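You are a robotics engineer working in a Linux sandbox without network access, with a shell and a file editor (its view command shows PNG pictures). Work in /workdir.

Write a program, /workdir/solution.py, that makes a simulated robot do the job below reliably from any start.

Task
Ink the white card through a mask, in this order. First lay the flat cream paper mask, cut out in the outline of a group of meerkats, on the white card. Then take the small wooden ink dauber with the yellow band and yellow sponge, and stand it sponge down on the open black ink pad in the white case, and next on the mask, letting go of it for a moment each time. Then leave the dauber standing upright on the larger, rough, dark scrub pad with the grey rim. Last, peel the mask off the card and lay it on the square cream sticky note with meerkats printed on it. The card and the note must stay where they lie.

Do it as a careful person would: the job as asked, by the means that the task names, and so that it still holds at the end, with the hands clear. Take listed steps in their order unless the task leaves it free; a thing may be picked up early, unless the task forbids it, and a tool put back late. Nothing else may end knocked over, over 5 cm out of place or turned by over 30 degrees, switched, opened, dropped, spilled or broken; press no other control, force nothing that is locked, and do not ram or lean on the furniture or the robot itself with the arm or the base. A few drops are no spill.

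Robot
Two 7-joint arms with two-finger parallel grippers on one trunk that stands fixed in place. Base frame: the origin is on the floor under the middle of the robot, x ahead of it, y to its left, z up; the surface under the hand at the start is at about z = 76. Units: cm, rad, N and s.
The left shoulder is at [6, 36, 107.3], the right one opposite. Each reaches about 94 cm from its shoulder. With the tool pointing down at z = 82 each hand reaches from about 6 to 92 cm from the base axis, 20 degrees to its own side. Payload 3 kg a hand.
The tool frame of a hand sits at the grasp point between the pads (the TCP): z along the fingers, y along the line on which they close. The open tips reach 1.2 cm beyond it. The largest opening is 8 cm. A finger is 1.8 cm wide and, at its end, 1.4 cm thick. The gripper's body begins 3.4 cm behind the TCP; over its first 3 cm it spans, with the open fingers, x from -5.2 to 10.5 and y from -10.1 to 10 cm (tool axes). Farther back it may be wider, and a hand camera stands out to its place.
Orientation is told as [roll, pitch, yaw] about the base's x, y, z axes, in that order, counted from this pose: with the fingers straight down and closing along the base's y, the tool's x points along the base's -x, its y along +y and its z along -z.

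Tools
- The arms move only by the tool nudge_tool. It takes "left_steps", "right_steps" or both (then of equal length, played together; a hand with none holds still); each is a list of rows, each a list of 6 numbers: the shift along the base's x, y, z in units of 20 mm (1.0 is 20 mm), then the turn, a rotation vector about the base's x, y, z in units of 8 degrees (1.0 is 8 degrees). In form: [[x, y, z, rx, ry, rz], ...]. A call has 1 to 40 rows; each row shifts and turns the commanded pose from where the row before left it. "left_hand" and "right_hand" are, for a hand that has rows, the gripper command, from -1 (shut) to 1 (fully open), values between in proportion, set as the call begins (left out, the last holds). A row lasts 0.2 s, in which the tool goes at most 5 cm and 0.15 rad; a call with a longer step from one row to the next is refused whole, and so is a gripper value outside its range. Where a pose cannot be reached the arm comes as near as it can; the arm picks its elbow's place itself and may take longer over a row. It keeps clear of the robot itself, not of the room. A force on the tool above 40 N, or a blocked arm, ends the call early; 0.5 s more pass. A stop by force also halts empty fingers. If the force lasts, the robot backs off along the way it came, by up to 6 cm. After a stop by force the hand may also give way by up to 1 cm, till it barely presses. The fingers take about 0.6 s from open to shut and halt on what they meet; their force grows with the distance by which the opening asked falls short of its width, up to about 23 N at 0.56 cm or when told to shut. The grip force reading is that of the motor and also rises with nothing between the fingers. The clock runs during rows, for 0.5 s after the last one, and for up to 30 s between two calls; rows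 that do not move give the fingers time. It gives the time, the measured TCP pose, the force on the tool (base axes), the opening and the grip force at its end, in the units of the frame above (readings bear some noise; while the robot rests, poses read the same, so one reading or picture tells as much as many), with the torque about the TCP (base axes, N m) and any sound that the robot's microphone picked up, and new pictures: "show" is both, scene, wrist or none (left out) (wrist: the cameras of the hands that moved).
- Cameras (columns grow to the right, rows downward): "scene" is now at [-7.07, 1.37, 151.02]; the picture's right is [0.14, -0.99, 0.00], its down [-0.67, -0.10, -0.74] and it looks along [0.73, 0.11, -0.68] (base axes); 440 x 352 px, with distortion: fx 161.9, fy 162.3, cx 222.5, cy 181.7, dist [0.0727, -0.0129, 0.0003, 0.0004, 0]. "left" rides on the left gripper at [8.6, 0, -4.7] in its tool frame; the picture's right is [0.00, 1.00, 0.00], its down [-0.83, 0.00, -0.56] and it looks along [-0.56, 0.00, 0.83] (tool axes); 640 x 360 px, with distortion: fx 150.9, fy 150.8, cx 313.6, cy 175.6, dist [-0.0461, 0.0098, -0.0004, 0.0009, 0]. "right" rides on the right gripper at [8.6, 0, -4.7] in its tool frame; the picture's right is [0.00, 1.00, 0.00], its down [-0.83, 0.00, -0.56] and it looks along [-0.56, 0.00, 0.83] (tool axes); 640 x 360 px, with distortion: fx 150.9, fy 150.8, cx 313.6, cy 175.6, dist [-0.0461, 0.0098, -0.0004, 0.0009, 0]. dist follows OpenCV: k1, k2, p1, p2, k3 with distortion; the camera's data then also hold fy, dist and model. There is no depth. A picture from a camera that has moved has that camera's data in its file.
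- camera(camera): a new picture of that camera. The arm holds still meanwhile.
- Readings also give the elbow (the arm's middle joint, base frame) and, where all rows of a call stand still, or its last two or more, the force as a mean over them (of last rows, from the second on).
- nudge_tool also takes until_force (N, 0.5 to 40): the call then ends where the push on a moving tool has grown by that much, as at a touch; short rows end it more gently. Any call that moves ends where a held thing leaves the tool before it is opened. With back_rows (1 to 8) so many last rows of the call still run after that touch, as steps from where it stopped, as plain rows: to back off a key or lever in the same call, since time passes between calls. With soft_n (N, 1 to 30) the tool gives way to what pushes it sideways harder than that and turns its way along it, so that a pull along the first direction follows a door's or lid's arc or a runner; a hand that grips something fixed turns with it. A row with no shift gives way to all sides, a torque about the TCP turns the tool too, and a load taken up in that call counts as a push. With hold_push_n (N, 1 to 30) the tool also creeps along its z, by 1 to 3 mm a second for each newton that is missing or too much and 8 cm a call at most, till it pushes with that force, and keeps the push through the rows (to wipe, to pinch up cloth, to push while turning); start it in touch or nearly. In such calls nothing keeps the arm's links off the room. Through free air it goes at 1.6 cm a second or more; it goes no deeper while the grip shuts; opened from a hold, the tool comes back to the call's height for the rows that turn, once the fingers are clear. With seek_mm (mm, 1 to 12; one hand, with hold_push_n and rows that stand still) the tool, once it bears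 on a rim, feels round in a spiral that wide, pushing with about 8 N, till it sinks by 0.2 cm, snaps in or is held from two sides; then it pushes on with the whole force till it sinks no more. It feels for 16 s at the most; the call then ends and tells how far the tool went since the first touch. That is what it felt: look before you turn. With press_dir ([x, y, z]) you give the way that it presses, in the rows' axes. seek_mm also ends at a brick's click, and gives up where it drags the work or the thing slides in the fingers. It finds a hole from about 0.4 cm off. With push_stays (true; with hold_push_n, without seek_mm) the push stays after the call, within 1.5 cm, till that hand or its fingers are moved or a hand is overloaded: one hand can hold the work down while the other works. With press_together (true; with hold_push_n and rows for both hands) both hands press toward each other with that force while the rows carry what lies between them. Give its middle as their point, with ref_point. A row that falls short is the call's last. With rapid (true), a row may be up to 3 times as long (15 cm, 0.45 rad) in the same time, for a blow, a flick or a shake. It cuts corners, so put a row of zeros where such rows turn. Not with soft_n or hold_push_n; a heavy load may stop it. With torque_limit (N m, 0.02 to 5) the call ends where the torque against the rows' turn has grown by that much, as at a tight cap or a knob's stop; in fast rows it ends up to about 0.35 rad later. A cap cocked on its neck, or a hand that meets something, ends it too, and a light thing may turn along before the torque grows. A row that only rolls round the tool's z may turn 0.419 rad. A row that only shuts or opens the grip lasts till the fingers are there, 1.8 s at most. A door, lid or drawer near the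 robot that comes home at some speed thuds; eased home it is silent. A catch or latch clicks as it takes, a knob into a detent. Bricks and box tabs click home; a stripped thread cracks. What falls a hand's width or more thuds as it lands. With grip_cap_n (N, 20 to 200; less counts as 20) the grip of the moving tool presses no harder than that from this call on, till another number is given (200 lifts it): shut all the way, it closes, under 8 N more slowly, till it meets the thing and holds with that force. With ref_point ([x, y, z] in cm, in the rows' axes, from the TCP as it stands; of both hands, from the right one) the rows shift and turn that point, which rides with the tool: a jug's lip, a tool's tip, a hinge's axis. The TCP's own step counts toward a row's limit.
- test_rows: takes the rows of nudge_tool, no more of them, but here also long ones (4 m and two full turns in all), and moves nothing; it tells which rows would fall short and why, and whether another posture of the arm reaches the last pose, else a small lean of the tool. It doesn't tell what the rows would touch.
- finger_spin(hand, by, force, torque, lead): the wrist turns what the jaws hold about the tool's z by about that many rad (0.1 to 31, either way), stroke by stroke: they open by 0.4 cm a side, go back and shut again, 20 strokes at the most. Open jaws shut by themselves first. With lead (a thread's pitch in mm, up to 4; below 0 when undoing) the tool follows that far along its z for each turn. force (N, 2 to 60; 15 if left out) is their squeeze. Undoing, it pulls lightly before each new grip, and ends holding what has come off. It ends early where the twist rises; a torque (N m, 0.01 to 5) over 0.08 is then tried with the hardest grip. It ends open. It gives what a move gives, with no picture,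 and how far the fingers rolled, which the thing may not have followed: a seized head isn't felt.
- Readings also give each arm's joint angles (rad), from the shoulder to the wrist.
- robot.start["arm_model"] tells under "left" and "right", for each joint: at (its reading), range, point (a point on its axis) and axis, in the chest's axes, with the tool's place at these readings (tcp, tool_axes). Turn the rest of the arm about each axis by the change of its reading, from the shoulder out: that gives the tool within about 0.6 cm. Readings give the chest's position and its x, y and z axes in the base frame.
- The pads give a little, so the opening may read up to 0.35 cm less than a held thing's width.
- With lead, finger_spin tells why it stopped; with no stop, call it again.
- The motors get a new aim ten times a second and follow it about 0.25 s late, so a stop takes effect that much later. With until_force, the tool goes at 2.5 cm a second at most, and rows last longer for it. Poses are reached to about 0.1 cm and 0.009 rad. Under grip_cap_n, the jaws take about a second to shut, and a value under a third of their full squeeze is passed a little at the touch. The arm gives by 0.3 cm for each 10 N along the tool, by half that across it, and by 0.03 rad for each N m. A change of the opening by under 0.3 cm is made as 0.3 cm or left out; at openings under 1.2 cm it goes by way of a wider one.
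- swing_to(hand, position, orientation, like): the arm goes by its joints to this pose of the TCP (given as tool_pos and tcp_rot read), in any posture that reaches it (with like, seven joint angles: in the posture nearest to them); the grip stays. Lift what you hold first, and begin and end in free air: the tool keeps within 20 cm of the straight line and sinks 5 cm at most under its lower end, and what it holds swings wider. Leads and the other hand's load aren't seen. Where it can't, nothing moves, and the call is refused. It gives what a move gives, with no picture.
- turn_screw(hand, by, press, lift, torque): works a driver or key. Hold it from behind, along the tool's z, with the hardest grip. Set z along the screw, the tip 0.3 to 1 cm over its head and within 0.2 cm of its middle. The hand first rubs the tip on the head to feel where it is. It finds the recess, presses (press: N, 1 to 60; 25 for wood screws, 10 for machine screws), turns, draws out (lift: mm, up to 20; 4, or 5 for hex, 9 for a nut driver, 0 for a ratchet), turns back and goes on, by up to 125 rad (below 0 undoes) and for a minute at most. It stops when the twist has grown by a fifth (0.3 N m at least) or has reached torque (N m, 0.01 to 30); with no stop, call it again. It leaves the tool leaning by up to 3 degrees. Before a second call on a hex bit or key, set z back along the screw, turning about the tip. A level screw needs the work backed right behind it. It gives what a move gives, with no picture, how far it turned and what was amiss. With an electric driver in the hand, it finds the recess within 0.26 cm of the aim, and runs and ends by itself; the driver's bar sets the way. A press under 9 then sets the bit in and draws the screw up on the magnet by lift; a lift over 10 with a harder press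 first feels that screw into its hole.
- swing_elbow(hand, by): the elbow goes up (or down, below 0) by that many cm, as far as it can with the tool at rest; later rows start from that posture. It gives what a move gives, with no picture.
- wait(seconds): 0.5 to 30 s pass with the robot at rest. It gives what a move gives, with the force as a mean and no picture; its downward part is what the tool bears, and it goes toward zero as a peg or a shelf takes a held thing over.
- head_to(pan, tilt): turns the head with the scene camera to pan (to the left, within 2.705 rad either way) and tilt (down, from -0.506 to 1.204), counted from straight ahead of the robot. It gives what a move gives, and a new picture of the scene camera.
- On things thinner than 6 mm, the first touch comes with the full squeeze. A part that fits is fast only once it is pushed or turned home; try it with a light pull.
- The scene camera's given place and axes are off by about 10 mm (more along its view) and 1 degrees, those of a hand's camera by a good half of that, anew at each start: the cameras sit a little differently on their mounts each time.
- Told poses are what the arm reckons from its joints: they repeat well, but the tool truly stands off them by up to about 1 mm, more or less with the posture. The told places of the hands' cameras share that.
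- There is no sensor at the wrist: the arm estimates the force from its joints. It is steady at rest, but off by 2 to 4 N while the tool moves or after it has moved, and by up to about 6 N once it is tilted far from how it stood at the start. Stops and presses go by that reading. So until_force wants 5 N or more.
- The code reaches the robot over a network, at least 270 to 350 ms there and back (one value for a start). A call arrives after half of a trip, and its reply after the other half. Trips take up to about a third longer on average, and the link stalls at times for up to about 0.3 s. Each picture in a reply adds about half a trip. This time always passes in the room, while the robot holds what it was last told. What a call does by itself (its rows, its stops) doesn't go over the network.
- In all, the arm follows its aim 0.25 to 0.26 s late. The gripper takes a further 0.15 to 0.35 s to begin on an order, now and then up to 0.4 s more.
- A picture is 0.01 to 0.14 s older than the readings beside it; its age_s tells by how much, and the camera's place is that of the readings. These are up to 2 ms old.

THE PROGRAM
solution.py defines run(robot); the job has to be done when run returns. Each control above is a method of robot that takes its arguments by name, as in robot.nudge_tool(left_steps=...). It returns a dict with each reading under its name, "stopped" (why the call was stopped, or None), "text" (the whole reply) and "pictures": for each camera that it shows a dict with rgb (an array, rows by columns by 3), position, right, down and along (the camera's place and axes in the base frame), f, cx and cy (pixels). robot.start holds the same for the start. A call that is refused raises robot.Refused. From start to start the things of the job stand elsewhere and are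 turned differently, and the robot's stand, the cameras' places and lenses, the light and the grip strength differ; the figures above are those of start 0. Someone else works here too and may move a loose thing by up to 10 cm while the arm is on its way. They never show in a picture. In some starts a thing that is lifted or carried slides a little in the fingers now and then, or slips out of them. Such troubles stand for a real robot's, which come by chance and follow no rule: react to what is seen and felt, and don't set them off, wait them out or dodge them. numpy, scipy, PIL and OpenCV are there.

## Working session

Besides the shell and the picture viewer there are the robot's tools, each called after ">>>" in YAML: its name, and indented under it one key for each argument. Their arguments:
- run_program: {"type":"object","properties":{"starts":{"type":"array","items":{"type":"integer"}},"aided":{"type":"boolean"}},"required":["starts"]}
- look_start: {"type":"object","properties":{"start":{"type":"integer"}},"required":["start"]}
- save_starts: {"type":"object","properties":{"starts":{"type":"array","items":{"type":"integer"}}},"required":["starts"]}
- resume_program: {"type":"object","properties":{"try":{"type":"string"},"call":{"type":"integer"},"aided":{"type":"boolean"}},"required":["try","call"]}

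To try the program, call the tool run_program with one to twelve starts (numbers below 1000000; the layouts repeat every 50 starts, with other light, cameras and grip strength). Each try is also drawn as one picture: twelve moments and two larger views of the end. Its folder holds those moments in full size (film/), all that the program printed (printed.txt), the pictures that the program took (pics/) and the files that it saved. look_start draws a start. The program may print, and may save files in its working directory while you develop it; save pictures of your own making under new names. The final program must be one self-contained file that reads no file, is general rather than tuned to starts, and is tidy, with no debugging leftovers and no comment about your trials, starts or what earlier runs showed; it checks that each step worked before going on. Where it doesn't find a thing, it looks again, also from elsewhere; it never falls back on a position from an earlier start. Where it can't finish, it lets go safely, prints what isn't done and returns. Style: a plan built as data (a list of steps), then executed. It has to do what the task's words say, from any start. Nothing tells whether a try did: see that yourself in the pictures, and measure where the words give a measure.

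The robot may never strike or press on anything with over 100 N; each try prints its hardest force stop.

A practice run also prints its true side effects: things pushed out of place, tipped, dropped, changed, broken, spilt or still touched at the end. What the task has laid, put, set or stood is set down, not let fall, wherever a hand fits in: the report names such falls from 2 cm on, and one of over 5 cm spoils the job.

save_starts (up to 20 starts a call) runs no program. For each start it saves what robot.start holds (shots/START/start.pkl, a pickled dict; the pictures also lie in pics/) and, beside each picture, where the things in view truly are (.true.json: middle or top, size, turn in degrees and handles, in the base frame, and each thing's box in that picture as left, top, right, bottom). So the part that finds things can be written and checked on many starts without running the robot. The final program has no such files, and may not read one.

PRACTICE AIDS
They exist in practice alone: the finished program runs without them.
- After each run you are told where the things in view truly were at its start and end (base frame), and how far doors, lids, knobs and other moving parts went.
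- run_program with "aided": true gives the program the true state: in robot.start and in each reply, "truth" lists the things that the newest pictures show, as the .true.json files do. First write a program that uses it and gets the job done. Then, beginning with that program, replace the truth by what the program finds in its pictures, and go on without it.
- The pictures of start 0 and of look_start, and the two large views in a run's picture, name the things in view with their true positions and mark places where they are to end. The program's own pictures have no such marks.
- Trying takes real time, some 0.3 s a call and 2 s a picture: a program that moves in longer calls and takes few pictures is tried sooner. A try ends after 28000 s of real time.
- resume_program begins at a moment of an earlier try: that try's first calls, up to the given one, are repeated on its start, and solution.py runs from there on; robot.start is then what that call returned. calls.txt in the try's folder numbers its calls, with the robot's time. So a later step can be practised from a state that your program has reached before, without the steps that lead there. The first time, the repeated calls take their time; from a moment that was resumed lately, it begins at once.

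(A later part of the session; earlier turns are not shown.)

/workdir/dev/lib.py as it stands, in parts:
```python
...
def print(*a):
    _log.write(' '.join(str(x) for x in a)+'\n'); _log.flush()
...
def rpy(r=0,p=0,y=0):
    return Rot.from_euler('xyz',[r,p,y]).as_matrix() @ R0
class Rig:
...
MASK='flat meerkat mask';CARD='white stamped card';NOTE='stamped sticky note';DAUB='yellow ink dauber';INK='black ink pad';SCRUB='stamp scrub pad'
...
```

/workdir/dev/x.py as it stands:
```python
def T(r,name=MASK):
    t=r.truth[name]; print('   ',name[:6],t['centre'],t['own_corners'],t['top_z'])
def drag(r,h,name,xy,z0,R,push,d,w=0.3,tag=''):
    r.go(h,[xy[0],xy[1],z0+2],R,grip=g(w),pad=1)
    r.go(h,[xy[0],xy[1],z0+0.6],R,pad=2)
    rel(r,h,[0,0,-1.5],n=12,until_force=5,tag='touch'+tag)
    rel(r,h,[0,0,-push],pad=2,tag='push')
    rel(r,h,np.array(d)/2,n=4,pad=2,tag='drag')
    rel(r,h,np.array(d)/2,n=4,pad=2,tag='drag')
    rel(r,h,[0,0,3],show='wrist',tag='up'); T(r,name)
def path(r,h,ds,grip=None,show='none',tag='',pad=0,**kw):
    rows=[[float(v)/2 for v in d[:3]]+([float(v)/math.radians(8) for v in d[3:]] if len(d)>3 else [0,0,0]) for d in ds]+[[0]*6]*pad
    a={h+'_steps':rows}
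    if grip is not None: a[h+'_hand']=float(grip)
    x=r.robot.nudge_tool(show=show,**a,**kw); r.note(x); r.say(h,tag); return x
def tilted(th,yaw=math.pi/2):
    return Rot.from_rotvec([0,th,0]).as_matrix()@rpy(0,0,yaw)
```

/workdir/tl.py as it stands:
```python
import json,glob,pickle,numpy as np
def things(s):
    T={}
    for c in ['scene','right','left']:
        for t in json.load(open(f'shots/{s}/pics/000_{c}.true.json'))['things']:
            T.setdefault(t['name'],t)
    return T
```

View /workdir/pics/m.png

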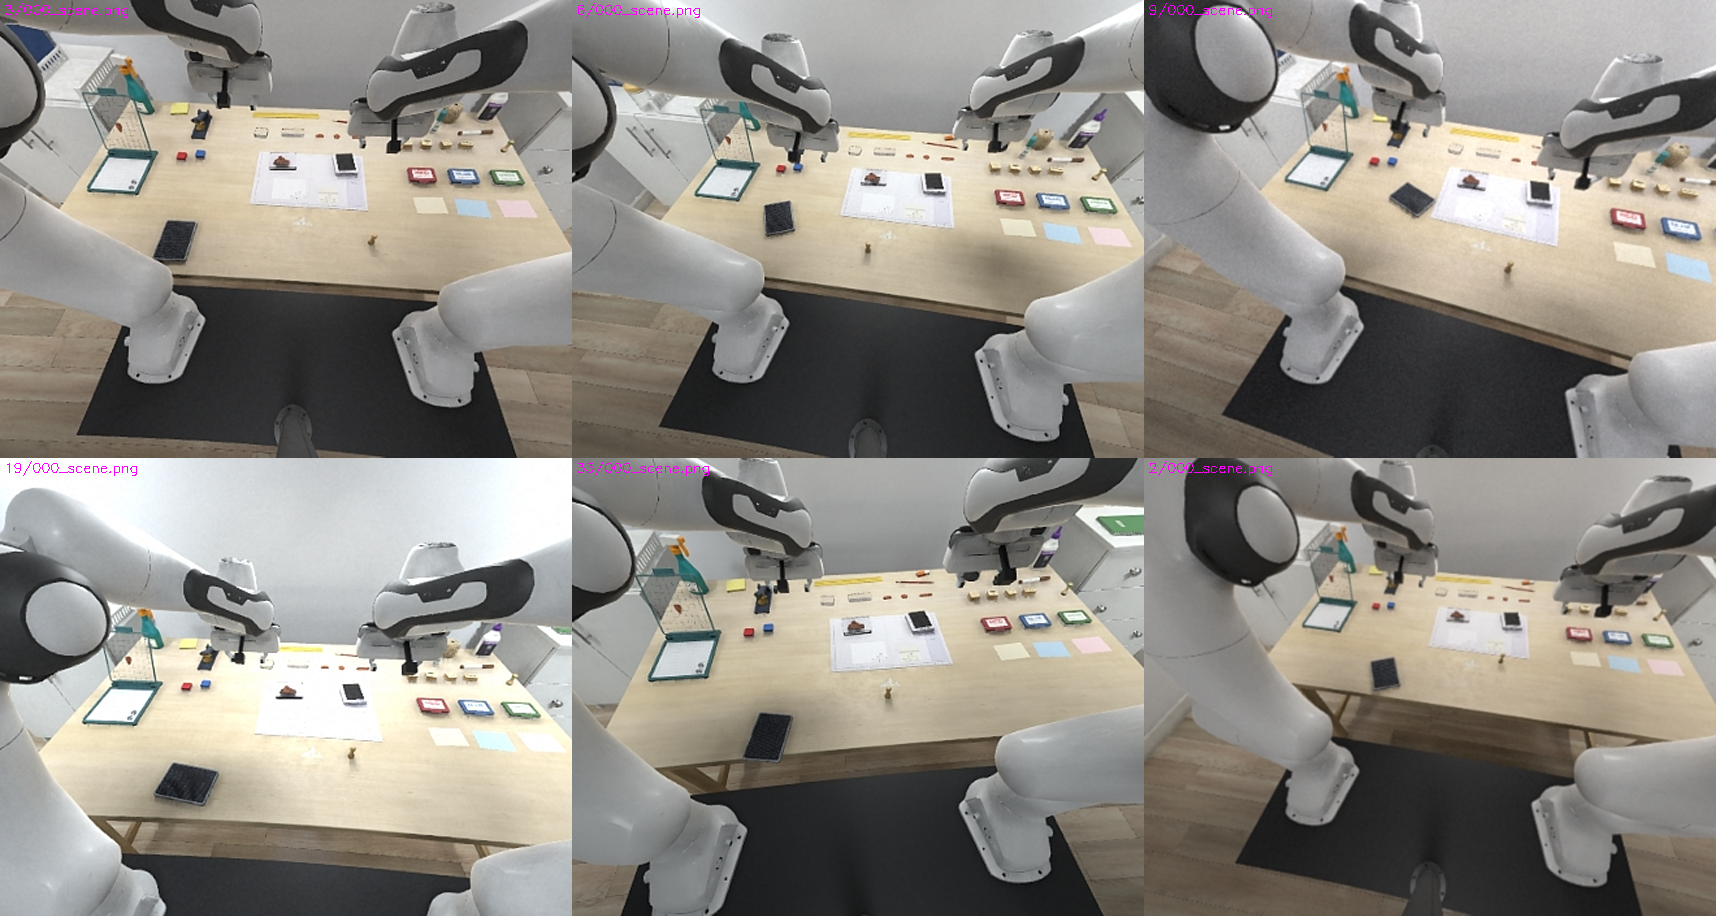

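View /workdir/pics/m2.png

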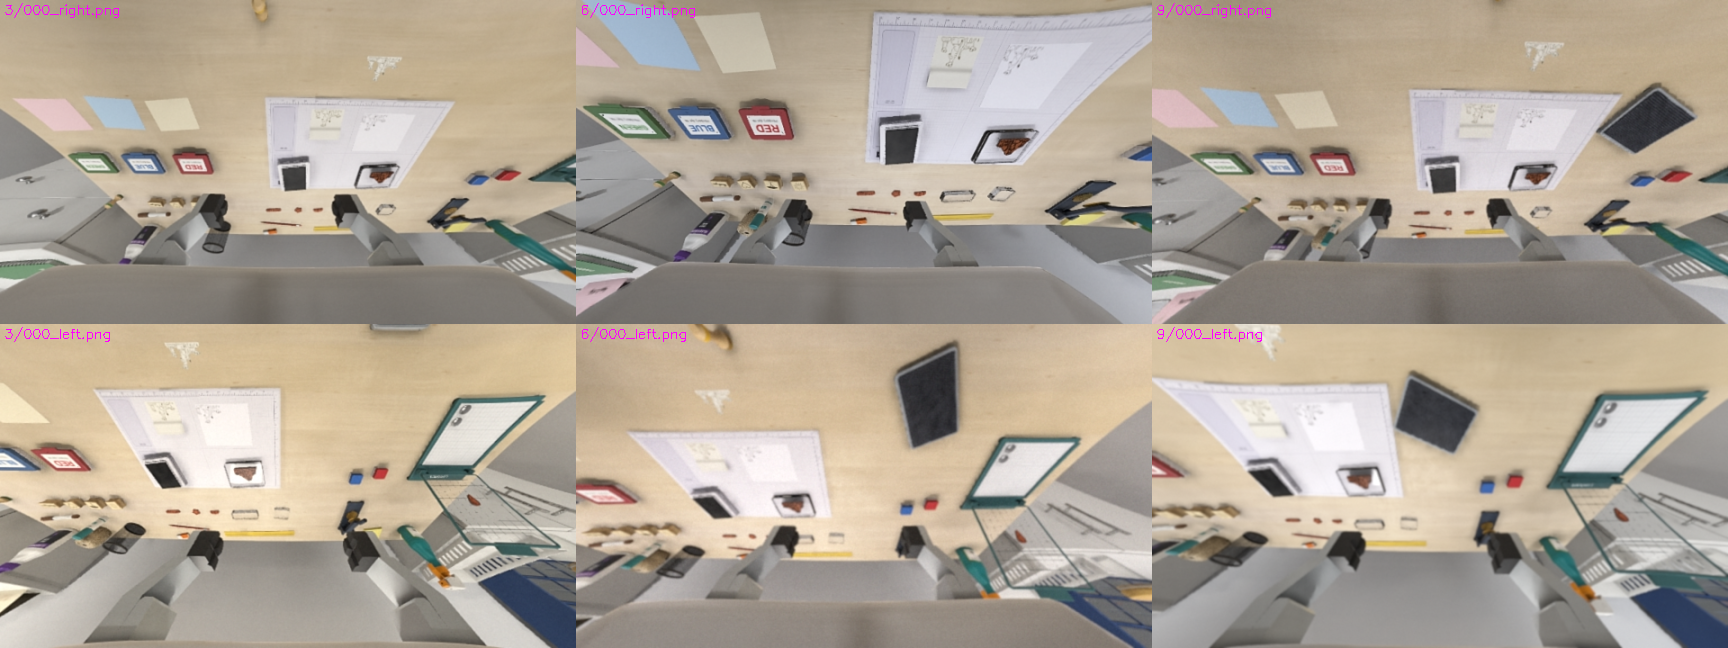

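```bash
cd /workdir; cat > /tmp/st.py <<'E'
import cv2,numpy as np,sys
sys.path.insert(0,'/workdir')
from tl import things
for s in range(40):
    o=[]
    for c in ('right','left'):
        im=cv2.imread(f'shots/{s}/pics/000_{c}.png')[:200].astype(float)
        g=im.mean(2); med=np.median(im.reshape(-1,3),0)[::-1]
        hp=g-cv2.GaussianBlur(g,(0,0),1); hp2=cv2.GaussianBlur(g,(0,0),2)-cv2.GaussianBlur(g,(0,0),4)
        o.append('%s sat%.2f n%.1f sh%.2f'%(med.astype(int),(im.min(2)>250).mean(),1.48*np.median(abs(hp)),np.percentile(abs(hp),99.5)/np.percentile(abs(hp2),99.5)))
    T=things(s); m=T['flat meerkat mask']['centre']; d=T.get('yellow ink dauber',{}).get('centre',[0,0]); p=T.get('stamp scrub pad',{}).get('centre',[0,0])
    print(s,*o,m[:2],d[:2],p[:2])
E
python3 /tmp/st.py
```

```text
0 [189 177 153] sat0.00 n0.6 sh0.59 [190 176 149] sat0.00 n0.8 sh1.10 [51.4, -10.0] [63.8, -45.7] [36.5, 32.1]
1 [209 191 160] sat0.03 n0.9 sh1.22 [184 170 144] sat0.00 n1.3 sh1.03 [46.4, 5.0] [41.3, -25.2] [50.7, 33.7]
2 [205 194 169] sat0.03 n0.9 sh0.48 [181 170 144] sat0.00 n0.7 sh0.81 [56.4, -5.0] [59.1, -16.9] [44.5, 29.2]
3 [192 174 146] sat0.00 n0.8 sh0.86 [214 191 156] sat0.00 n1.2 sh0.85 [41.4, 0.0] [34.3, -23.3] [30.8, 41.6]
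4 [199 192 169] sat0.00 n1.4 sh1.08 [189 171 142] sat0.00 n1.1 sh0.61 [41.4, -5.0] [39.5, -25.3] [28.7, 15.5]
5 [162 147 123] sat0.00 n1.4 sh1.25 [205 188 162] sat0.00 n2.1 sh0.95 [46.4, -5.0] [50.5, -23.4] [59.7, 24.1]
6 [188 179 164] sat0.00 n1.0 sh1.04 [209 186 156] sat0.00 n1.3 sh0.47 [41.4, 0.0] [33.5, 6.6] [43.1, 42.2]
7 [183 173 152] sat0.00 n1.3 sh0.61 [182 168 146] sat0.00 n1.4 sh0.52 [41.4, 0.0] [37.2, -37.1] [33.8, 34.6]
8 [191 173 145] sat0.00 n0.9 sh0.66 [217 187 152] sat0.00 n1.7 sh0.78 [41.4, 0.0] [31.1, -10.2] [39.8, 38.3]
9 [186 169 143] sat0.00 n1.3 sh0.75 [209 191 161] sat0.00 n0.7 sh0.45 [41.4, 0.0] [34.4, -9.3] [54.2, 28.6]
10 [192 165 136] sat0.00 n0.9 sh1.22 [196 185 161] sat0.00 n1.3 sh0.70 [51.4, -10.0] [47.1, -26.9] [36.3, 21.6]
11 [207 190 161] sat0.01 n1.4 sh0.86 [206 189 159] sat0.00 n0.8 sh0.69 [41.4, 0.0] [22.6, -2.8] [35.2, 13.8]
12 [208 194 165] sat0.01 n0.9 sh0.77 [203 187 158] sat0.00 n0.8 sh0.67 [46.4, 0.0] [33.5, -12.6] [36.2, 12.0]
13 [179 168 139] sat0.00 n1.7 sh0.56 [207 180 149] sat0.00 n0.9 sh0.82 [46.4, 0.0] [25.4, -13.6] [57.4, 29.6]
14 [211 195 166] sat0.03 n1.3 sh0.50 [215 199 171] sat0.04 n0.9 sh0.65 [41.4, 5.0] [23.6, -10.3] [50.9, 36.5]
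15 [209 199 179] sat0.00 n1.8 sh0.61 [181 166 144] sat0.00 n1.1 sh0.79 [41.4, -5.0] [38.6, -39.5] [44.2, 29.9]
16 [179 163 139] sat0.00 n1.4 sh1.27 [201 181 153] sat0.00 n1.6 sh0.76 [41.4, 0.0] [33.1, -10.8] [40.8, 28.4]
17 [174 162 141] sat0.00 n1.1 sh0.75 [196 173 142] sat0.00 n0.8 sh0.94 [41.4, 5.0] [29.0, -28.8] [33.2, 36.9]
18 [209 191 162] sat0.01 n1.0 sh0.98 [209 194 169] sat0.03 n0.9 sh1.04 [41.4, -5.0] [22.2, -3.9] [34.1, 21.8]
19 [188 177 151] sat0.00 n1.0 sh0.82 [205 196 170] sat0.00 n1.4 sh0.52 [46.4, -5.0] [45.9, -17.4] [33.6, 31.1]
20 [193 170 140] sat0.00 n1.3 sh0.72 [197 180 154] sat0.00 n1.2 sh0.84 [46.4, -5.0] [37.3, -14.0] [38.7, 15.6]
21 [191 184 160] sat0.00 n0.6 sh0.63 [190 176 150] sat0.00 n1.4 sh0.79 [46.4, 5.0] [34.8, -1.4] [39.5, 40.0]
22 [227 211 183] sat0.07 n0.8 sh0.74 [200 180 152] sat0.00 n0.8 sh0.48 [41.4, -5.0] [39.0, -39.5] [33.6, 15.5]
23 [184 168 141] sat0.00 n0.8 sh1.12 [211 181 146] sat0.00 n1.1 sh0.64 [46.4, -5.0] [34.5, -18.1] [55.5, 25.1]
24 [194 178 153] sat0.00 n1.6 sh0.63 [194 181 157] sat0.00 n2.0 sh1.00 [41.4, 0.0] [37.1, -15.6] [40.3, 32.6]
25 [192 172 144] sat0.00 n0.7 sh0.76 [196 176 147] sat0.00 n0.9 sh1.06 [41.4, 5.0] [51.1, -24.9] [24.6, 10.2]
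26 [162 152 131] sat0.00 n1.4 sh0.82 [200 176 147] sat0.00 n1.9 sh0.61 [41.4, -5.0] [34.8, -32.3] [33.1, 30.9]
27 [220 208 177] sat0.05 n1.9 sh0.77 [209 187 157] sat0.00 n1.3 sh0.81 [41.4, 0.0] [43.1, -14.5] [50.2, 33.1]
28 [204 184 153] sat0.00 n1.6 sh1.10 [211 190 154] sat0.01 n2.1 sh1.09 [41.4, 0.0] [22.8, -10.9] [38.1, 33.7]
29 [197 185 161] sat0.00 n1.2 sh0.53 [213 203 185] sat0.00 n2.2 sh0.83 [41.4, 0.0] [36.6, -27.5] [54.8, 36.4]
30 [193 181 156] sat0.00 n1.4 sh0.57 [218 192 159] sat0.00 n1.6 sh1.20 [51.4, 0.0] [33.9, -26.2] [45.4, 26.6]
31 [201 187 170] sat0.00 n1.3 sh1.20 [206 188 161] sat0.02 n1.9 sh0.78 [41.4, 5.0] [32.7, -3.3] [30.1, 20.6]
32 [182 162 137] sat0.00 n1.6 sh0.68 [188 176 153] sat0.00 n1.2 sh0.93 [41.4, -5.0] [22.7, -33.1] [27.0, 18.6]
33 [175 157 134] sat0.00 n1.9 sh0.74 [187 175 151] sat0.00 n1.1 sh0.85 [46.4, -15.0] [41.0, -13.4] [29.9, 23.4]
34 [217 199 172] sat0.00 n0.8 sh0.60 [191 177 154] sat0.00 n1.1 sh0.94 [41.4, 0.0] [32.4, -6.6] [24.5, 10.4]
35 [186 169 144] sat0.00 n1.8 sh0.54 [199 179 151] sat0.00 n0.7 sh0.81 [51.4, 0.0] [40.4, -8.3] [36.8, 14.5]
36 [190 181 159] sat0.00 n1.3 sh0.67 [190 170 144] sat0.00 n1.0 sh0.61 [41.4, -5.0] [37.5, -43.8] [42.1, 32.6]
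37 [212 196 176] sat0.00 n1.3 sh0.71 [190 174 147] sat0.00 n1.1 sh0.65 [41.4, 5.0] [23.5, -17.4] [44.4, 37.8]
38 [214 202 175] sat0.03 n0.8 sh0.53 [206 188 157] sat0.01 n1.6 sh0.66 [41.4, -5.0] [38.1, -44.3] [31.5, 13.2]
39 [193 184 162] sat0.00 n1.6 sh1.11 [197 181 153] sat0.00 n1.5 sh0.90 [41.4, 0.0] [29.7, -5.1] [39.5, 12.8]
```

```bash
cd /workdir; cat > dev/c1.py <<'E'
def run(robot):
    r=Rig(robot); rec=[]
    def keep(tag,x):
        for c,p in x['pictures'].items():
            if c=='scene': continue
            rec.append(dict(tag=tag,cam=c,pic=p,pos=x[c+'_tool_pos'],rot=x[c+'_tcp_rot'],w=x[c+'_gripper_width'],truth={k:dict(v) for k,v in r.truth.items()}))
    def go(tag,h,p,yaw=0,w=None):
        x=r.go(h,p,rpy(0,0,yaw),grip=None if w is None else g(w),pad=3,show='wrist' if tag else 'none',tag=tag)
        if tag: keep(tag,x)
    keep('start',robot.start)
    go('L1','left',[38,30,100]); go('L1w','left',[38,30,100],w=4.0)
    go('R1','right',[38,-20,100]); go('R1w','right',[38,-20,100],w=4.0)
    go('R2','right',[62,-18,100],w=8)
    m=r.truth[MASK]['centre']; c=r.truth[CARD]['centre']; n=r.truth[NOTE]['centre']; k=r.truth[INK]['centre']
    go('ink','right',[k[0]-3,k[1],90])
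    d=r.truth[DAUB]['centre']
    go('daub1','right',[d[0]+2,d[1],90]); d=r.truth[DAUB]['centre']
    go('daub2','right',[d[0],d[1],83.5],w=5)
    go('','right',[d[0],d[1],90])
    go('mask1','right',[m[0]+0.8,m[1]+3.5,86],math.pi/2,w=4.8); m=r.truth[MASK]['centre']
    go('mask2','right',[m[0]+0.8,m[1]-0.5,78.6],math.pi/2,w=4.8)
    go('','right',[m[0]+0.8,m[1]-0.5,86],math.pi/2)
    go('card','right',[c[0],c[1]+3,88],math.pi/2)
    go('note','right',[n[0],n[1]+3,88],math.pi/2)
    go('','right',[50,-30,100])
    s=r.truth[SCRUB]['centre']
    go('scrub','left',[s[0]+2,s[1],94],w=8)
    pickle.dump(rec,open('rec.pkl','wb'))
E
dev/mk.sh lib.py x.py c1.py; cat dev/mk.sh
```

```text
#!/bin/bash
cd /workdir/dev; cat "$@" > ../solution.py
```

>>> run_program:
  starts: [2,5,22,27,33,26,14,38,9,13,6,0]
  aided: true

```text
start 2: the program ran to its end; ended at 43 s after 16 calls; force stops 0; side effects: none; picture: runs/025_start2/film.png
truly, at the start (base frame, cm): flat meerkat mask middle [56.4, -5.0, 76.0], its own corners [[55.0, -1.6, 76.0], [55.0, -8.4, 76.0], [58.9, -6.2, 76.0], [59.1, -5.1, 76.0]], 100% lying open; white stamped card middle [70.9, 0.6, 76.3], its own corners [[65.8, 6.9, 76.3], [65.8, -5.8, 76.3], [76.0, -5.8, 76.3], [76.0, 6.9, 76.3]], 100% lying open; yellow ink dauber middle [59.1, -16.9, 78.5], turned -63.0 degrees; black ink pad middle [84.3, -21.2, 77.7], turned -84.0 degrees; stamp scrub pad middle [44.5, 29.2, 76.7], turned 24.0 degrees; stamped sticky note middle [68.8, -14.3, 76.5], its own corners [[65.0, -10.5, 76.3], [65.0, -18.1, 76.3], [72.6, -18.0, 76.8], [72.5, -10.4, 76.8]], 100% lying open; cream card middle [66.5, -51.0, 76.0], its own corners [[62.5, -46.0, 76.0], [63.1, -56.4, 76.0], [70.5, -56.0,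 76.0], [69.9, -45.6, 76.0]], 100% lying open; meerkat stamp middle [84.1, 4.4, 78.3], turned -87.0 degrees; blue cap middle [86.0, 38.0, 77.6], turned -90.0 degrees; large acrylic block middle [84.8, 3.9, 77.1], turned -86.0 degrees; blue ink cube middle [86.0, 38.0, 76.8], turned -90.0 degrees; lid of the red ink pad middle [79.7, -50.0, 77.7], turned to -0.0 degrees (shut 0.0, open 170.0); red cap middle [84.0, 45.0, 77.6], turned -90.0 degrees; red ink pad middle [80.0, -50.0, 76.7], turned -90.0 degrees; red ink cube middle [84.0, 45.0, 76.8], turned -90.0 degrees; ink pad lid middle [84.3, -21.2, 76.7], turned -84.0 degrees
truly, at the end (base frame, cm): flat meerkat mask middle [56.4, -5.0, 76.0], its own corners [[55.0, -1.6, 76.0], [55.0, -8.4, 76.0], [58.9, -6.2, 76.0], [59.1, -5.1, 76.0]], 100% lying open; white stamped card middle [70.9, 0.6, 76.3], its own corners [[65.8, 6.9, 76.3], [65.8, -5.8, 76.3], [76.0, -5.8, 76.3], [76.0, 6.9, 76.3]], 100% lying open; yellow ink dauber middle [59.1, -16.9, 78.5], turned -63.0 degrees; black ink pad middle [84.3, -21.2, 77.7], turned -84.0 degrees; stamp scrub pad middle [44.5, 29.2, 76.7], turned 24.0 degrees; stamped sticky note middle [68.8, -14.3, 76.5], its own corners [[65.0, -10.5, 76.3], [65.0, -18.1, 76.3], [72.6, -18.0, 76.8], [72.5, -10.4, 76.8]], 100% lying open; cream card middle [66.5, -51.0, 76.0], its own corners [[62.5, -46.0, 76.0], [63.1, -56.4, 76.0], [70.5, -56.0, 76.0], [69.9, -45.6, 76.0]], 100% lying open; disc magnet middle [66.3, 58.6, 77.4], turned -90.0 degrees; disc magnet middle [69.0, 58.6, 77.4], turned -90.0 degrees; lid of the red ink pad middle [79.7, -50.0, 77.7], turned to -0.0 degrees (shut 0.0, open 170.0); ink pad lid middle [84.3, -21.2, 76.7], turned -84.0 degrees; grid paper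 pad middle [76.7, -7.1, 76.1], turned -90.0 degrees; red ink pad middle [80.0, -50.0, 76.7], turned -90.0 degrees; blue cap middle [86.0, 38.0, 77.6], turned -90.0 degrees; red cap middle [84.0, 45.0, 77.6], turned -90.0 degrees; blue ink cube middle [86.0, 38.0, 76.8], turned -90.0 degrees
truly, parts that move: lid of the red ink pad turns from 0 (shut) to 170 (open) degrees: -0 at the start, -0 to -0 on the way, -0 at the end

start 5: the program ran to its end; ended at 43 s after 16 calls; force stops 0; side effects: none; picture: runs/025_start5/film.png
truly, at the start (base frame, cm): flat meerkat mask middle [46.4, -5.0, 76.0], its own corners [[45.0, -1.6, 76.0], [45.0, -8.4, 76.0], [48.9, -6.2, 76.0], [49.1, -5.1, 76.0]], 100% lying open; white stamped card middle [60.9, 0.6, 76.3], its own corners [[55.8, 6.9, 76.3], [55.8, -5.8, 76.3], [66.0, -5.8, 76.3], [66.0, 6.9, 76.3]], 100% lying open; yellow ink dauber middle [50.5, -23.4, 78.5], turned 106.0 degrees; black ink pad middle [74.3, -21.2, 77.7], turned -84.0 degrees; stamp scrub pad middle [59.7, 24.1, 76.7], turned -19.0 degrees; stamped sticky note middle [58.8, -14.3, 76.5], its own corners [[55.0, -10.5, 76.3], [55.0, -18.1, 76.3], [62.6, -18.0, 76.8], [62.5, -10.4, 76.8]], 100% lying open; blue cap middle [76.0, 38.0, 77.6], turned -90.0 degrees; blue ink cube middle [76.0, 38.0, 76.8], turned -90.0 degrees; meerkat stamp middle [74.1, 4.4, 78.3], turned -87.0 degrees; red cap middle [74.0, 45.0, 77.6], turned -90.0 degrees; large acrylic block middle [74.8, 3.9, 77.1], turned -86.0 degrees; red ink cube middle [74.0, 45.0, 76.8], turned -90.0 degrees; ink pad lid middle [74.3, -21.2, 76.7], turned -84.0 degrees; grid paper pad middle [66.7, -7.1, 76.1], turned -90.0 degrees; small acrylic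 block middle [92.0, 15.0, 76.8], turned -95.0 degrees; cream card middle [56.5, -51.0, 76.0], its own corners [[52.5, -46.0, 76.0], [53.1, -56.4, 76.0], [60.5, -56.0, 76.0], [59.9, -45.6, 76.0]], 100% lying open
truly, at the end (base frame, cm): flat meerkat mask middle [46.4, -5.0, 76.0], its own corners [[45.0, -1.6, 76.0], [45.0, -8.4, 76.0], [48.9, -6.2, 76.0], [49.1, -5.1, 76.0]], 100% lying open; white stamped card middle [60.9, 0.6, 76.3], its own corners [[55.8, 6.9, 76.3], [55.8, -5.8, 76.3], [66.0, -5.8, 76.3], [66.0, 6.9, 76.3]], 100% lying open; yellow ink dauber middle [50.5, -23.4, 78.5], turned 106.0 degrees; black ink pad middle [74.3, -21.2, 77.7], turned -84.0 degrees; stamp scrub pad middle [59.7, 24.1, 76.7], turned -19.0 degrees; stamped sticky note middle [58.8, -14.3, 76.5], its own corners [[55.0, -10.5, 76.3], [55.0, -18.1, 76.3], [62.6, -18.0, 76.8], [62.5, -10.4, 76.8]], 100% lying open; blue cap middle [76.0, 38.0, 77.6], turned -90.0 degrees; blue ink cube middle [76.0, 38.0, 76.8], turned -90.0 degrees; meerkat stamp middle [74.1, 4.4, 78.3], turned -87.0 degrees; red cap middle [74.0, 45.0, 77.6], turned -90.0 degrees; large acrylic block middle [74.8, 3.9, 77.1], turned -86.0 degrees; red ink cube middle [74.0, 45.0, 76.8], turned -90.0 degrees; cream card middle [56.5, -51.0, 76.0], its own corners [[52.5, -46.0, 76.0], [53.1, -56.4, 76.0], [60.5, -56.0, 76.0], [59.9, -45.6, 76.0]], 100% lying open; ink pad lid middle [74.3, -21.2, 76.7], turned -84.0 degrees; lid of the red ink pad middle [69.7, -50.0, 77.7], turned to -0.0 degrees (shut 0.0, open 170.0); small acrylic block middle [92.0, 15.0, 76.8], turned -95.0 degrees
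truly, parts that move: lid of the red ink pad turns from 0 (shut) to 170 (open) degrees: -0 at the start, -0 to -0 on the way, -0 at the end

start 22: the program ran to its end; ended at 41 s after 16 calls; force stops 0; side effects: none; picture: runs/025_start22/film.png
truly, at the start (base frame, cm): flat meerkat mask middle [41.4, -5.0, 76.0], its own corners [[40.0, -1.6, 76.0], [40.0, -8.4, 76.0], [43.9, -6.2, 76.0], [44.1, -5.1, 76.0]], 100% lying open; white stamped card middle [55.9, 0.6, 76.3], its own corners [[50.8, 6.9, 76.3], [50.8, -5.8, 76.3], [61.0, -5.8, 76.3], [61.0, 6.9, 76.3]], 100% lying open; yellow ink dauber middle [39.0, -39.5, 78.5], turned 119.0 degrees; black ink pad middle [69.3, -21.2, 77.7], turned -84.0 degrees; stamp scrub pad middle [33.6, 15.5, 76.7], turned 69.0 degrees; stamped sticky note middle [53.8, -14.3, 76.5], its own corners [[50.0, -10.5, 76.3], [50.0, -18.1, 76.3], [57.6, -18.0, 76.8], [57.5, -10.4, 76.8]], 100% lying open; meerkat stamp middle [69.1, 4.4, 78.3], turned -87.0 degrees; grid paper pad middle [61.7, -7.1, 76.1], turned -90.0 degrees; large acrylic block middle [69.8, 3.9, 77.1], turned -86.0 degrees; cream card middle [51.5, -51.0, 76.0], its own corners [[47.5, -46.0, 76.0], [48.1, -56.4, 76.0], [55.5, -56.0, 76.0], [54.9, -45.6, 76.0]], 100% lying open; lid of the red ink pad middle [64.7, -50.0, 77.7], turned to -0.0 degrees (shut 0.0, open 170.0); red ink pad middle [65.0, -50.0, 76.7], turned -90.0 degrees; blue card middle [51.0, -65.0, 76.0], its own corners [[47.7, -59.5, 76.0], [46.9, -70.0, 76.0], [54.3, -70.5, 76.0], [55.1, -60.0, 76.0]], 100% lying open; ink pad lid middle [69.3, -21.2, 76.7], turned -84.0 degrees; lid of the blue ink pad middle [64.7, -65.0, 77.7], turned to -0.0 degrees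 (shut 0.0, open 170.0); blue ink pad middle [65.0, -65.0, 76.7], turned -90.0 degrees
truly, at the end (base frame, cm): flat meerkat mask middle [41.4, -5.0, 76.0], its own corners [[40.0, -1.6, 76.0], [40.0, -8.4, 76.0], [43.9, -6.2, 76.0], [44.1, -5.1, 76.0]], 100% lying open; white stamped card middle [55.9, 0.6, 76.3], its own corners [[50.8, 6.9, 76.3], [50.8, -5.8, 76.3], [61.0, -5.8, 76.3], [61.0, 6.9, 76.3]], 100% lying open; yellow ink dauber middle [39.0, -39.5, 78.5], turned 119.0 degrees; black ink pad middle [69.3, -21.2, 77.7], turned -84.0 degrees; stamp scrub pad middle [33.6, 15.5, 76.7], turned 69.0 degrees; stamped sticky note middle [53.8, -14.3, 76.5], its own corners [[50.0, -10.5, 76.3], [50.0, -18.1, 76.3], [57.6, -18.0, 76.8], [57.5, -10.4, 76.8]], 100% lying open; ink pad lid middle [69.3, -21.2, 76.7], turned -84.0 degrees; cream card middle [51.5, -51.0, 76.0], its own corners [[47.5, -46.0, 76.0], [48.1, -56.4, 76.0], [55.5, -56.0, 76.0], [54.9, -45.6, 76.0]], 100% lying open; lid of the red ink pad middle [64.7, -50.0, 77.7], turned to -0.0 degrees (shut 0.0, open 170.0); red ink pad middle [65.0, -50.0, 76.7], turned -90.0 degrees; grid paper pad middle [61.7, -7.1, 76.1], turned -90.0 degrees; meerkat stamp middle [69.1, 4.4, 78.3], turned -87.0 degrees; large acrylic block middle [69.8, 3.9, 77.1], turned -86.0 degrees; blue card middle [51.0, -65.0, 76.0], its own corners [[47.7, -59.5, 76.0], [46.9, -70.0, 76.0], [54.3, -70.5, 76.0], [55.1, -60.0, 76.0]], 100% lying open; wooden sun stamp middle [82.5, -47.0, 77.2], turned -86.0 degrees; lid of the blue ink pad middle [64.7, -65.0, 77.7], turned to -0.0 degrees (shut 0.0, open 170.0)
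truly, parts that move: lid of the red ink pad turns from 0 (shut) to 170 (open) degrees: -0 at the start, -0 to -0 on the way, -0 at the end; lid of the blue ink pad turns from 0 (shut) to 170 (open) degrees: -0 at the start, -0 to -0 on the way, -0 at the end

start 27: the program ran to its end; ended at 41 s after 16 calls; force stops 0; side effects: none; picture: runs/025_start27/film.png
truly, at the start (base frame, cm): flat meerkat mask middle [41.4, 0.0, 76.0], its own corners [[40.0, 3.4, 76.0], [40.0, -3.4, 76.0], [43.9, -1.2, 76.0], [44.1, -0.1, 76.0]], 100% lying open; white stamped card middle [55.9, 5.5, 76.3], its own corners [[50.8, 11.9, 76.3], [50.8, -0.8, 76.3], [61.0, -0.8, 76.3], [61.0, 11.9, 76.3]], 100% lying open; yellow ink dauber middle [43.1, -14.5, 78.5], turned 135.0 degrees; black ink pad middle [69.3, -16.2, 77.7], turned -84.0 degrees; stamp scrub pad middle [50.2, 33.1, 76.7], turned 116.0 degrees; stamped sticky note middle [53.8, -9.3, 76.5], its own corners [[50.0, -5.5, 76.3], [50.0, -13.1, 76.3], [57.6, -13.1, 76.8], [57.5, -5.5, 76.8]], 100% lying open; meerkat stamp middle [69.1, 9.4, 78.3], turned -87.0 degrees; ink pad lid middle [69.3, -16.2, 76.7], turned -84.0 degrees; large acrylic block middle [69.8, 8.9, 77.1], turned -86.0 degrees; lid of the red ink pad middle [64.7, -45.0, 77.7], turned to -0.0 degrees (shut 0.0, open 170.0); red ink pad middle [65.0, -45.0, 76.7], turned -90.0 degrees; cream card middle [51.5, -46.0, 76.0], its own corners [[47.5, -41.0, 76.0], [48.1, -51.4, 76.0], [55.5, -51.1, 76.0], [54.9, -40.6, 76.0]], 100% lying open; blue cap middle [71.0, 43.0, 77.6], turned -90.0 degrees; grid paper pad middle [61.7, -2.1, 76.1], turned -90.0 degrees; blue ink cube middle [71.0, 43.0, 76.8], turned -90.0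 degrees; red cap middle [69.0, 50.0, 77.6], turned -90.0 degrees
truly, at the end (base frame, cm): flat meerkat mask middle [41.4, 0.0, 76.0], its own corners [[40.0, 3.4, 76.0], [40.0, -3.4, 76.0], [43.9, -1.2, 76.0], [44.1, -0.1, 76.0]], 100% lying open; white stamped card middle [55.9, 5.5, 76.3], its own corners [[50.8, 11.9, 76.3], [50.8, -0.8, 76.3], [61.0, -0.8, 76.3], [61.0, 11.9, 76.3]], 100% lying open; yellow ink dauber middle [43.1, -14.5, 78.5], turned 135.0 degrees; black ink pad middle [69.3, -16.2, 77.7], turned -84.0 degrees; stamp scrub pad middle [50.2, 33.1, 76.7], turned 116.0 degrees; stamped sticky note middle [53.8, -9.3, 76.5], its own corners [[50.0, -5.5, 76.3], [50.0, -13.1, 76.3], [57.6, -13.1, 76.8], [57.5, -5.5, 76.8]], 100% lying open; blue cap middle [71.0, 43.0, 77.6], turned -90.0 degrees; blue ink cube middle [71.0, 43.0, 76.8], turned -90.0 degrees; red cap middle [69.0, 50.0, 77.6], turned -90.0 degrees; cream card middle [51.5, -46.0, 76.0], its own corners [[47.5, -41.0, 76.0], [48.1, -51.4, 76.0], [55.5, -51.1, 76.0], [54.9, -40.6, 76.0]], 100% lying open; red ink cube middle [69.0, 50.0, 76.8], turned -90.0 degrees; lid of the red ink pad middle [64.7, -45.0, 77.7], turned to -0.0 degrees (shut 0.0, open 170.0); red ink pad middle [65.0, -45.0, 76.7], turned -90.0 degrees; meerkat stamp middle [69.1, 9.4, 78.3], turned -87.0 degrees; ink pad lid middle [69.3, -16.2, 76.7], turned -84.0 degrees; large acrylic block middle [69.8, 8.9, 77.1], turned -86.0 degrees
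truly, parts that move: lid of the red ink pad turns from 0 (shut) to 170 (open) degrees: -0 at the start, -0 to -0 on the way, -0 at the end; lid of the blue ink pad turns from 0 (shut) to 170 (open) degrees: -0 at the start, -0 to -0 on the way, -0 at the end

start 33: the program ran to its end; ended at 43 s after 16 calls; force stops 0; side effects: none; picture: runs/025_start33/film.png
truly, at the start (base frame, cm): flat meerkat mask middle [46.4, -15.0, 76.0], its own corners [[45.0, -11.6, 76.0], [45.0, -18.4, 76.0], [48.9, -16.2, 76.0], [49.1, -15.1, 76.0]], 100% lying open; white stamped card middle [60.9, -9.4, 76.3], its own corners [[55.8, -3.1, 76.3], [55.8, -15.8, 76.3], [66.0, -15.8, 76.3], [66.0, -3.1, 76.3]], 100% lying open; yellow ink dauber middle [41.0, -13.4, 78.5], turned -47.0 degrees; black ink pad middle [74.3, -31.2, 77.7], turned -84.0 degrees; stamp scrub pad middle [29.9, 23.4, 76.7], turned -11.0 degrees; stamped sticky note middle [58.8, -24.3, 76.5], its own corners [[55.0, -20.5, 76.3], [55.0, -28.1, 76.3], [62.6, -28.0, 76.8], [62.5, -20.4, 76.8]], 100% lying open; blue cap middle [76.0, 28.0, 77.6], turned -90.0 degrees; blue ink cube middle [76.0, 28.0, 76.8], turned -90.0 degrees; meerkat stamp middle [74.1, -5.6, 78.3], turned -87.0 degrees; large acrylic block middle [74.8, -6.1, 77.1], turned -86.0 degrees; red cap middle [74.0, 35.0, 77.6], turned -90.0 degrees; red ink cube middle [74.0, 35.0, 76.8], turned -90.0 degrees; small acrylic block middle [92.0, 5.0, 76.8], turned -95.0 degrees; grid paper pad middle [66.7, -17.1, 76.1], turned -90.0 degrees; ink pad lid middle [74.3, -31.2, 76.7], turned -84.0 degrees; lever of the embossing press middle [94.8, 32.0, 80.3], turned to -16.0 degrees (shut -16.0, open 0.0)
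truly, at the end (base frame, cm): flat meerkat mask middle [46.4, -15.0, 76.0], its own corners [[45.0, -11.6, 76.0], [45.0, -18.4, 76.0], [48.9, -16.2, 76.0], [49.1, -15.1, 76.0]], 100% lying open; white stamped card middle [60.9, -9.4, 76.3], its own corners [[55.8, -3.1, 76.3], [55.8, -15.8, 76.3], [66.0, -15.8, 76.3], [66.0, -3.1, 76.3]], 100% lying open; yellow ink dauber middle [41.0, -13.4, 78.5], turned -47.0 degrees; black ink pad middle [74.3, -31.2, 77.7], turned -84.0 degrees; stamp scrub pad middle [29.9, 23.4, 76.7], turned -11.0 degrees; stamped sticky note middle [58.8, -24.3, 76.5], its own corners [[55.0, -20.5, 76.3], [55.0, -28.1, 76.3], [62.6, -28.0, 76.8], [62.5, -20.4, 76.8]], 100% lying open; grid paper pad middle [66.7, -17.1, 76.1], turned -90.0 degrees; ink pad lid middle [74.3, -31.2, 76.7], turned -84.0 degrees; disc magnet middle [56.3, 48.6, 77.4], turned -90.0 degrees; cream card middle [56.5, -61.0, 76.0], its own corners [[52.5, -56.0, 76.0], [53.1, -66.4, 76.0], [60.5, -66.0, 76.0], [59.9, -55.6, 76.0]], 100% lying open; meerkat stamp middle [74.1, -5.6, 78.3], turned -87.0 degrees; disc magnet middle [59.0, 48.6, 77.4], turned -90.0 degrees; large acrylic block middle [74.8, -6.1, 77.1], turned -86.0 degrees; lid of the red ink pad middle [69.7, -60.0, 77.7], turned to -0.0 degrees (shut 0.0, open 170.0); red ink pad middle [70.0, -60.0, 76.7], turned -90.0 degrees
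truly, parts that move: lever of the embossing press turns from -16 (shut) to 0 (open) degrees: -16 at the start, -16 to -16 on the way, -16 at the end; lid of the red ink pad turns from 0 (shut) to 170 (open) degrees: -0 at the start, -0 to -0 on the way, -0 at the end

start 26: the program ran to its end; ended at 41 s after 16 calls; force stops 0; side effects: none; picture: runs/025_start26/film.png
truly, at the start (base frame, cm): flat meerkat mask middle [41.4, -5.0, 76.0], its own corners [[40.0, -1.6, 76.0], [40.0, -8.4, 76.0], [43.9, -6.2, 76.0], [44.1, -5.1, 76.0]], 100% lying open; white stamped card middle [55.9, 0.6, 76.3], its own corners [[50.8, 6.9, 76.3], [50.8, -5.8, 76.3], [61.0, -5.8, 76.3], [61.0, 6.9, 76.3]], 100% lying open; yellow ink dauber middle [34.8, -32.3, 78.5], turned 0.0 degrees; black ink pad middle [69.3, -21.2, 77.7], turned -84.0 degrees; stamp scrub pad middle [33.1, 30.9, 76.7], turned 5.0 degrees; stamped sticky note middle [53.8, -14.3, 76.5], its own corners [[50.0, -10.5, 76.3], [50.0, -18.1, 76.3], [57.6, -18.0, 76.8], [57.5, -10.4, 76.8]], 100% lying open; meerkat stamp middle [69.1, 4.4, 78.3], turned -87.0 degrees; cream card middle [51.5, -51.0, 76.0], its own corners [[47.5, -46.0, 76.0], [48.1, -56.4, 76.0], [55.5, -56.0, 76.0], [54.9, -45.6, 76.0]], 100% lying open; large acrylic block middle [69.8, 3.9, 77.1], turned -86.0 degrees; ink pad lid middle [69.3, -21.2, 76.7], turned -84.0 degrees; lid of the red ink pad middle [64.7, -50.0, 77.7], turned to -0.0 degrees (shut 0.0, open 170.0); red ink pad middle [65.0, -50.0, 76.7], turned -90.0 degrees; grid paper pad middle [61.7, -7.1, 76.1], turned -90.0 degrees; small acrylic block middle [87.0, 15.0, 76.8], turned -95.0 degrees; long acrylic block middle [88.0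, 1.0, 76.8], turned -87.0 degrees; blue cap middle [71.0, 38.0, 77.6], turned -90.0 degrees
truly, at the end (base frame, cm): flat meerkat mask middle [41.4, -5.0, 76.0], its own corners [[40.0, -1.6, 76.0], [40.0, -8.4, 76.0], [43.9, -6.2, 76.0], [44.1, -5.1, 76.0]], 100% lying open; white stamped card middle [55.9, 0.6, 76.3], its own corners [[50.8, 6.9, 76.3], [50.8, -5.8, 76.3], [61.0, -5.8, 76.3], [61.0, 6.9, 76.3]], 100% lying open; yellow ink dauber middle [34.8, -32.3, 78.5], turned 0.0 degrees; black ink pad middle [69.3, -21.2, 77.7], turned -84.0 degrees; stamp scrub pad middle [33.1, 30.9, 76.7], turned 5.0 degrees; stamped sticky note middle [53.8, -14.3, 76.5], its own corners [[50.0, -10.5, 76.3], [50.0, -18.1, 76.3], [57.6, -18.0, 76.8], [57.5, -10.4, 76.8]], 100% lying open; ink pad lid middle [69.3, -21.2, 76.7], turned -84.0 degrees; cream card middle [51.5, -51.0, 76.0], its own corners [[47.5, -46.0, 76.0], [48.1, -56.4, 76.0], [55.5, -56.0, 76.0], [54.9, -45.6, 76.0]], 100% lying open; lid of the red ink pad middle [64.7, -50.0, 77.7], turned to -0.0 degrees (shut 0.0, open 170.0); red ink pad middle [65.0, -50.0, 76.7], turned -90.0 degrees; grid paper pad middle [61.7, -7.1, 76.1], turned -90.0 degrees; disc magnet middle [51.3, 58.6, 77.4], turned -90.0 degrees; disc magnet middle [54.0, 58.6, 77.4], turned -90.0 degrees; blue cap middle [71.0, 38.0, 77.6], turned -90.0 degrees; red cap middle [69.0, 45.0, 77.6], turned -90.0 degrees; blue ink cube middle [71.0, 38.0, 76.8], turned -90.0 degrees
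truly, parts that move: lid of the red ink pad turns from 0 (shut) to 170 (open) degrees: -0 at the start, -0 to -0 on the way, -0 at the end

start 14: the program ran to its end; ended at 43 s after 16 calls; force stops 0; side effects: none; picture: runs/025_start14/film.png
truly, at the start (base frame, cm): flat meerkat mask middle [41.4, 5.0, 76.0], its own corners [[40.0, 8.4, 76.0], [40.0, 1.6, 76.0], [43.9, 3.8, 76.0], [44.1, 4.9, 76.0]], 100% lying open; white stamped card middle [55.9, 10.6, 76.3], its own corners [[50.8, 16.9, 76.3], [50.8, 4.2, 76.3], [61.0, 4.2, 76.3], [61.0, 16.9, 76.3]], 100% lying open; yellow ink dauber middle [23.6, -10.3, 78.5], turned 51.0 degrees; black ink pad middle [69.3, -11.2, 77.7], turned -84.0 degrees; stamp scrub pad middle [50.9, 36.5, 76.7], turned 31.0 degrees; stamped sticky note middle [53.8, -4.3, 76.5], its own corners [[50.0, -0.5, 76.3], [50.0, -8.1, 76.3], [57.6, -8.0, 76.8], [57.5, -0.4, 76.8]], 100% lying open; meerkat stamp middle [69.1, 14.4, 78.3], turned -87.0 degrees; large acrylic block middle [69.8, 13.9, 77.1], turned -86.0 degrees; blue cap middle [71.0, 48.0, 77.6], turned -90.0 degrees; blue ink cube middle [71.0, 48.0, 76.8], turned -90.0 degrees; grid paper pad middle [61.7, 2.9, 76.1], turned -90.0 degrees; small acrylic block middle [87.0, 25.0, 76.8], turned -95.0 degrees; red cap middle [69.0, 55.0, 77.6], turned -90.0 degrees; ink pad lid middle [69.3, -11.2, 76.7], turned -84.0 degrees; red ink cube middle [69.0, 55.0, 76.8], turned -90.0 degrees; long acrylic block middle [88.0, 11.0, 76.8], turned -87.0 degrees
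truly, at the end (base frame, cm): flat meerkat mask middle [41.4, 5.0, 76.0], its own corners [[40.0, 8.4, 76.0], [40.0, 1.6, 76.0], [43.9, 3.8, 76.0], [44.1, 4.9, 76.0]], 100% lying open; white stamped card middle [55.9, 10.6, 76.3], its own corners [[50.8, 16.9, 76.3], [50.8, 4.2, 76.3], [61.0, 4.2, 76.3], [61.0, 16.9, 76.3]], 100% lying open; yellow ink dauber middle [23.6, -10.3, 78.5], turned 51.0 degrees; black ink pad middle [69.3, -11.2, 77.7], turned -84.0 degrees; stamp scrub pad middle [50.9, 36.5, 76.7], turned 31.0 degrees; stamped sticky note middle [53.8, -4.3, 76.5], its own corners [[50.0, -0.5, 76.3], [50.0, -8.1, 76.3], [57.6, -8.0, 76.8], [57.5, -0.4, 76.8]], 100% lying open; cream card middle [51.5, -41.0, 76.0], its own corners [[47.5, -36.0, 76.0], [48.1, -46.4, 76.0], [55.5, -46.0, 76.0], [54.9, -35.6, 76.0]], 100% lying open; blue cap middle [71.0, 48.0, 77.6], turned -90.0 degrees; blue ink cube middle [71.0, 48.0, 76.8], turned -90.0 degrees; lid of the red ink pad middle [64.7, -40.0, 77.7], turned to -0.0 degrees (shut 0.0, open 170.0); red ink pad middle [65.0, -40.0, 76.7], turned -90.0 degrees; red cap middle [69.0, 55.0, 77.6], turned -90.0 degrees; red ink cube middle [69.0, 55.0, 76.8], turned -90.0 degrees; meerkat stamp middle [69.1, 14.4, 78.3], turned -87.0 degrees; large acrylic block middle [69.8, 13.9, 77.1], turned -86.0 degrees; blue card middle [51.0, -55.0, 76.0], its own corners [[47.7, -49.5, 76.0], [46.9, -60.0, 76.0], [54.3, -60.5, 76.0], [55.1, -50.0, 76.0]], 100% lying open
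truly, parts that move: lid of the red ink pad turns from 0 (shut) to 170 (open) degrees: -0 at the start, -0 to -0 on the way, -0 at the end; lid of the blue ink pad turns from 0 (shut) to 170 (open) degrees: -0 at the start, -0 to -0 on the way, -0 at the end

start 38: the program ran to its end; ended at 44 s after 16 calls; force stops 0; side effects: none; picture: runs/025_start38/film.png
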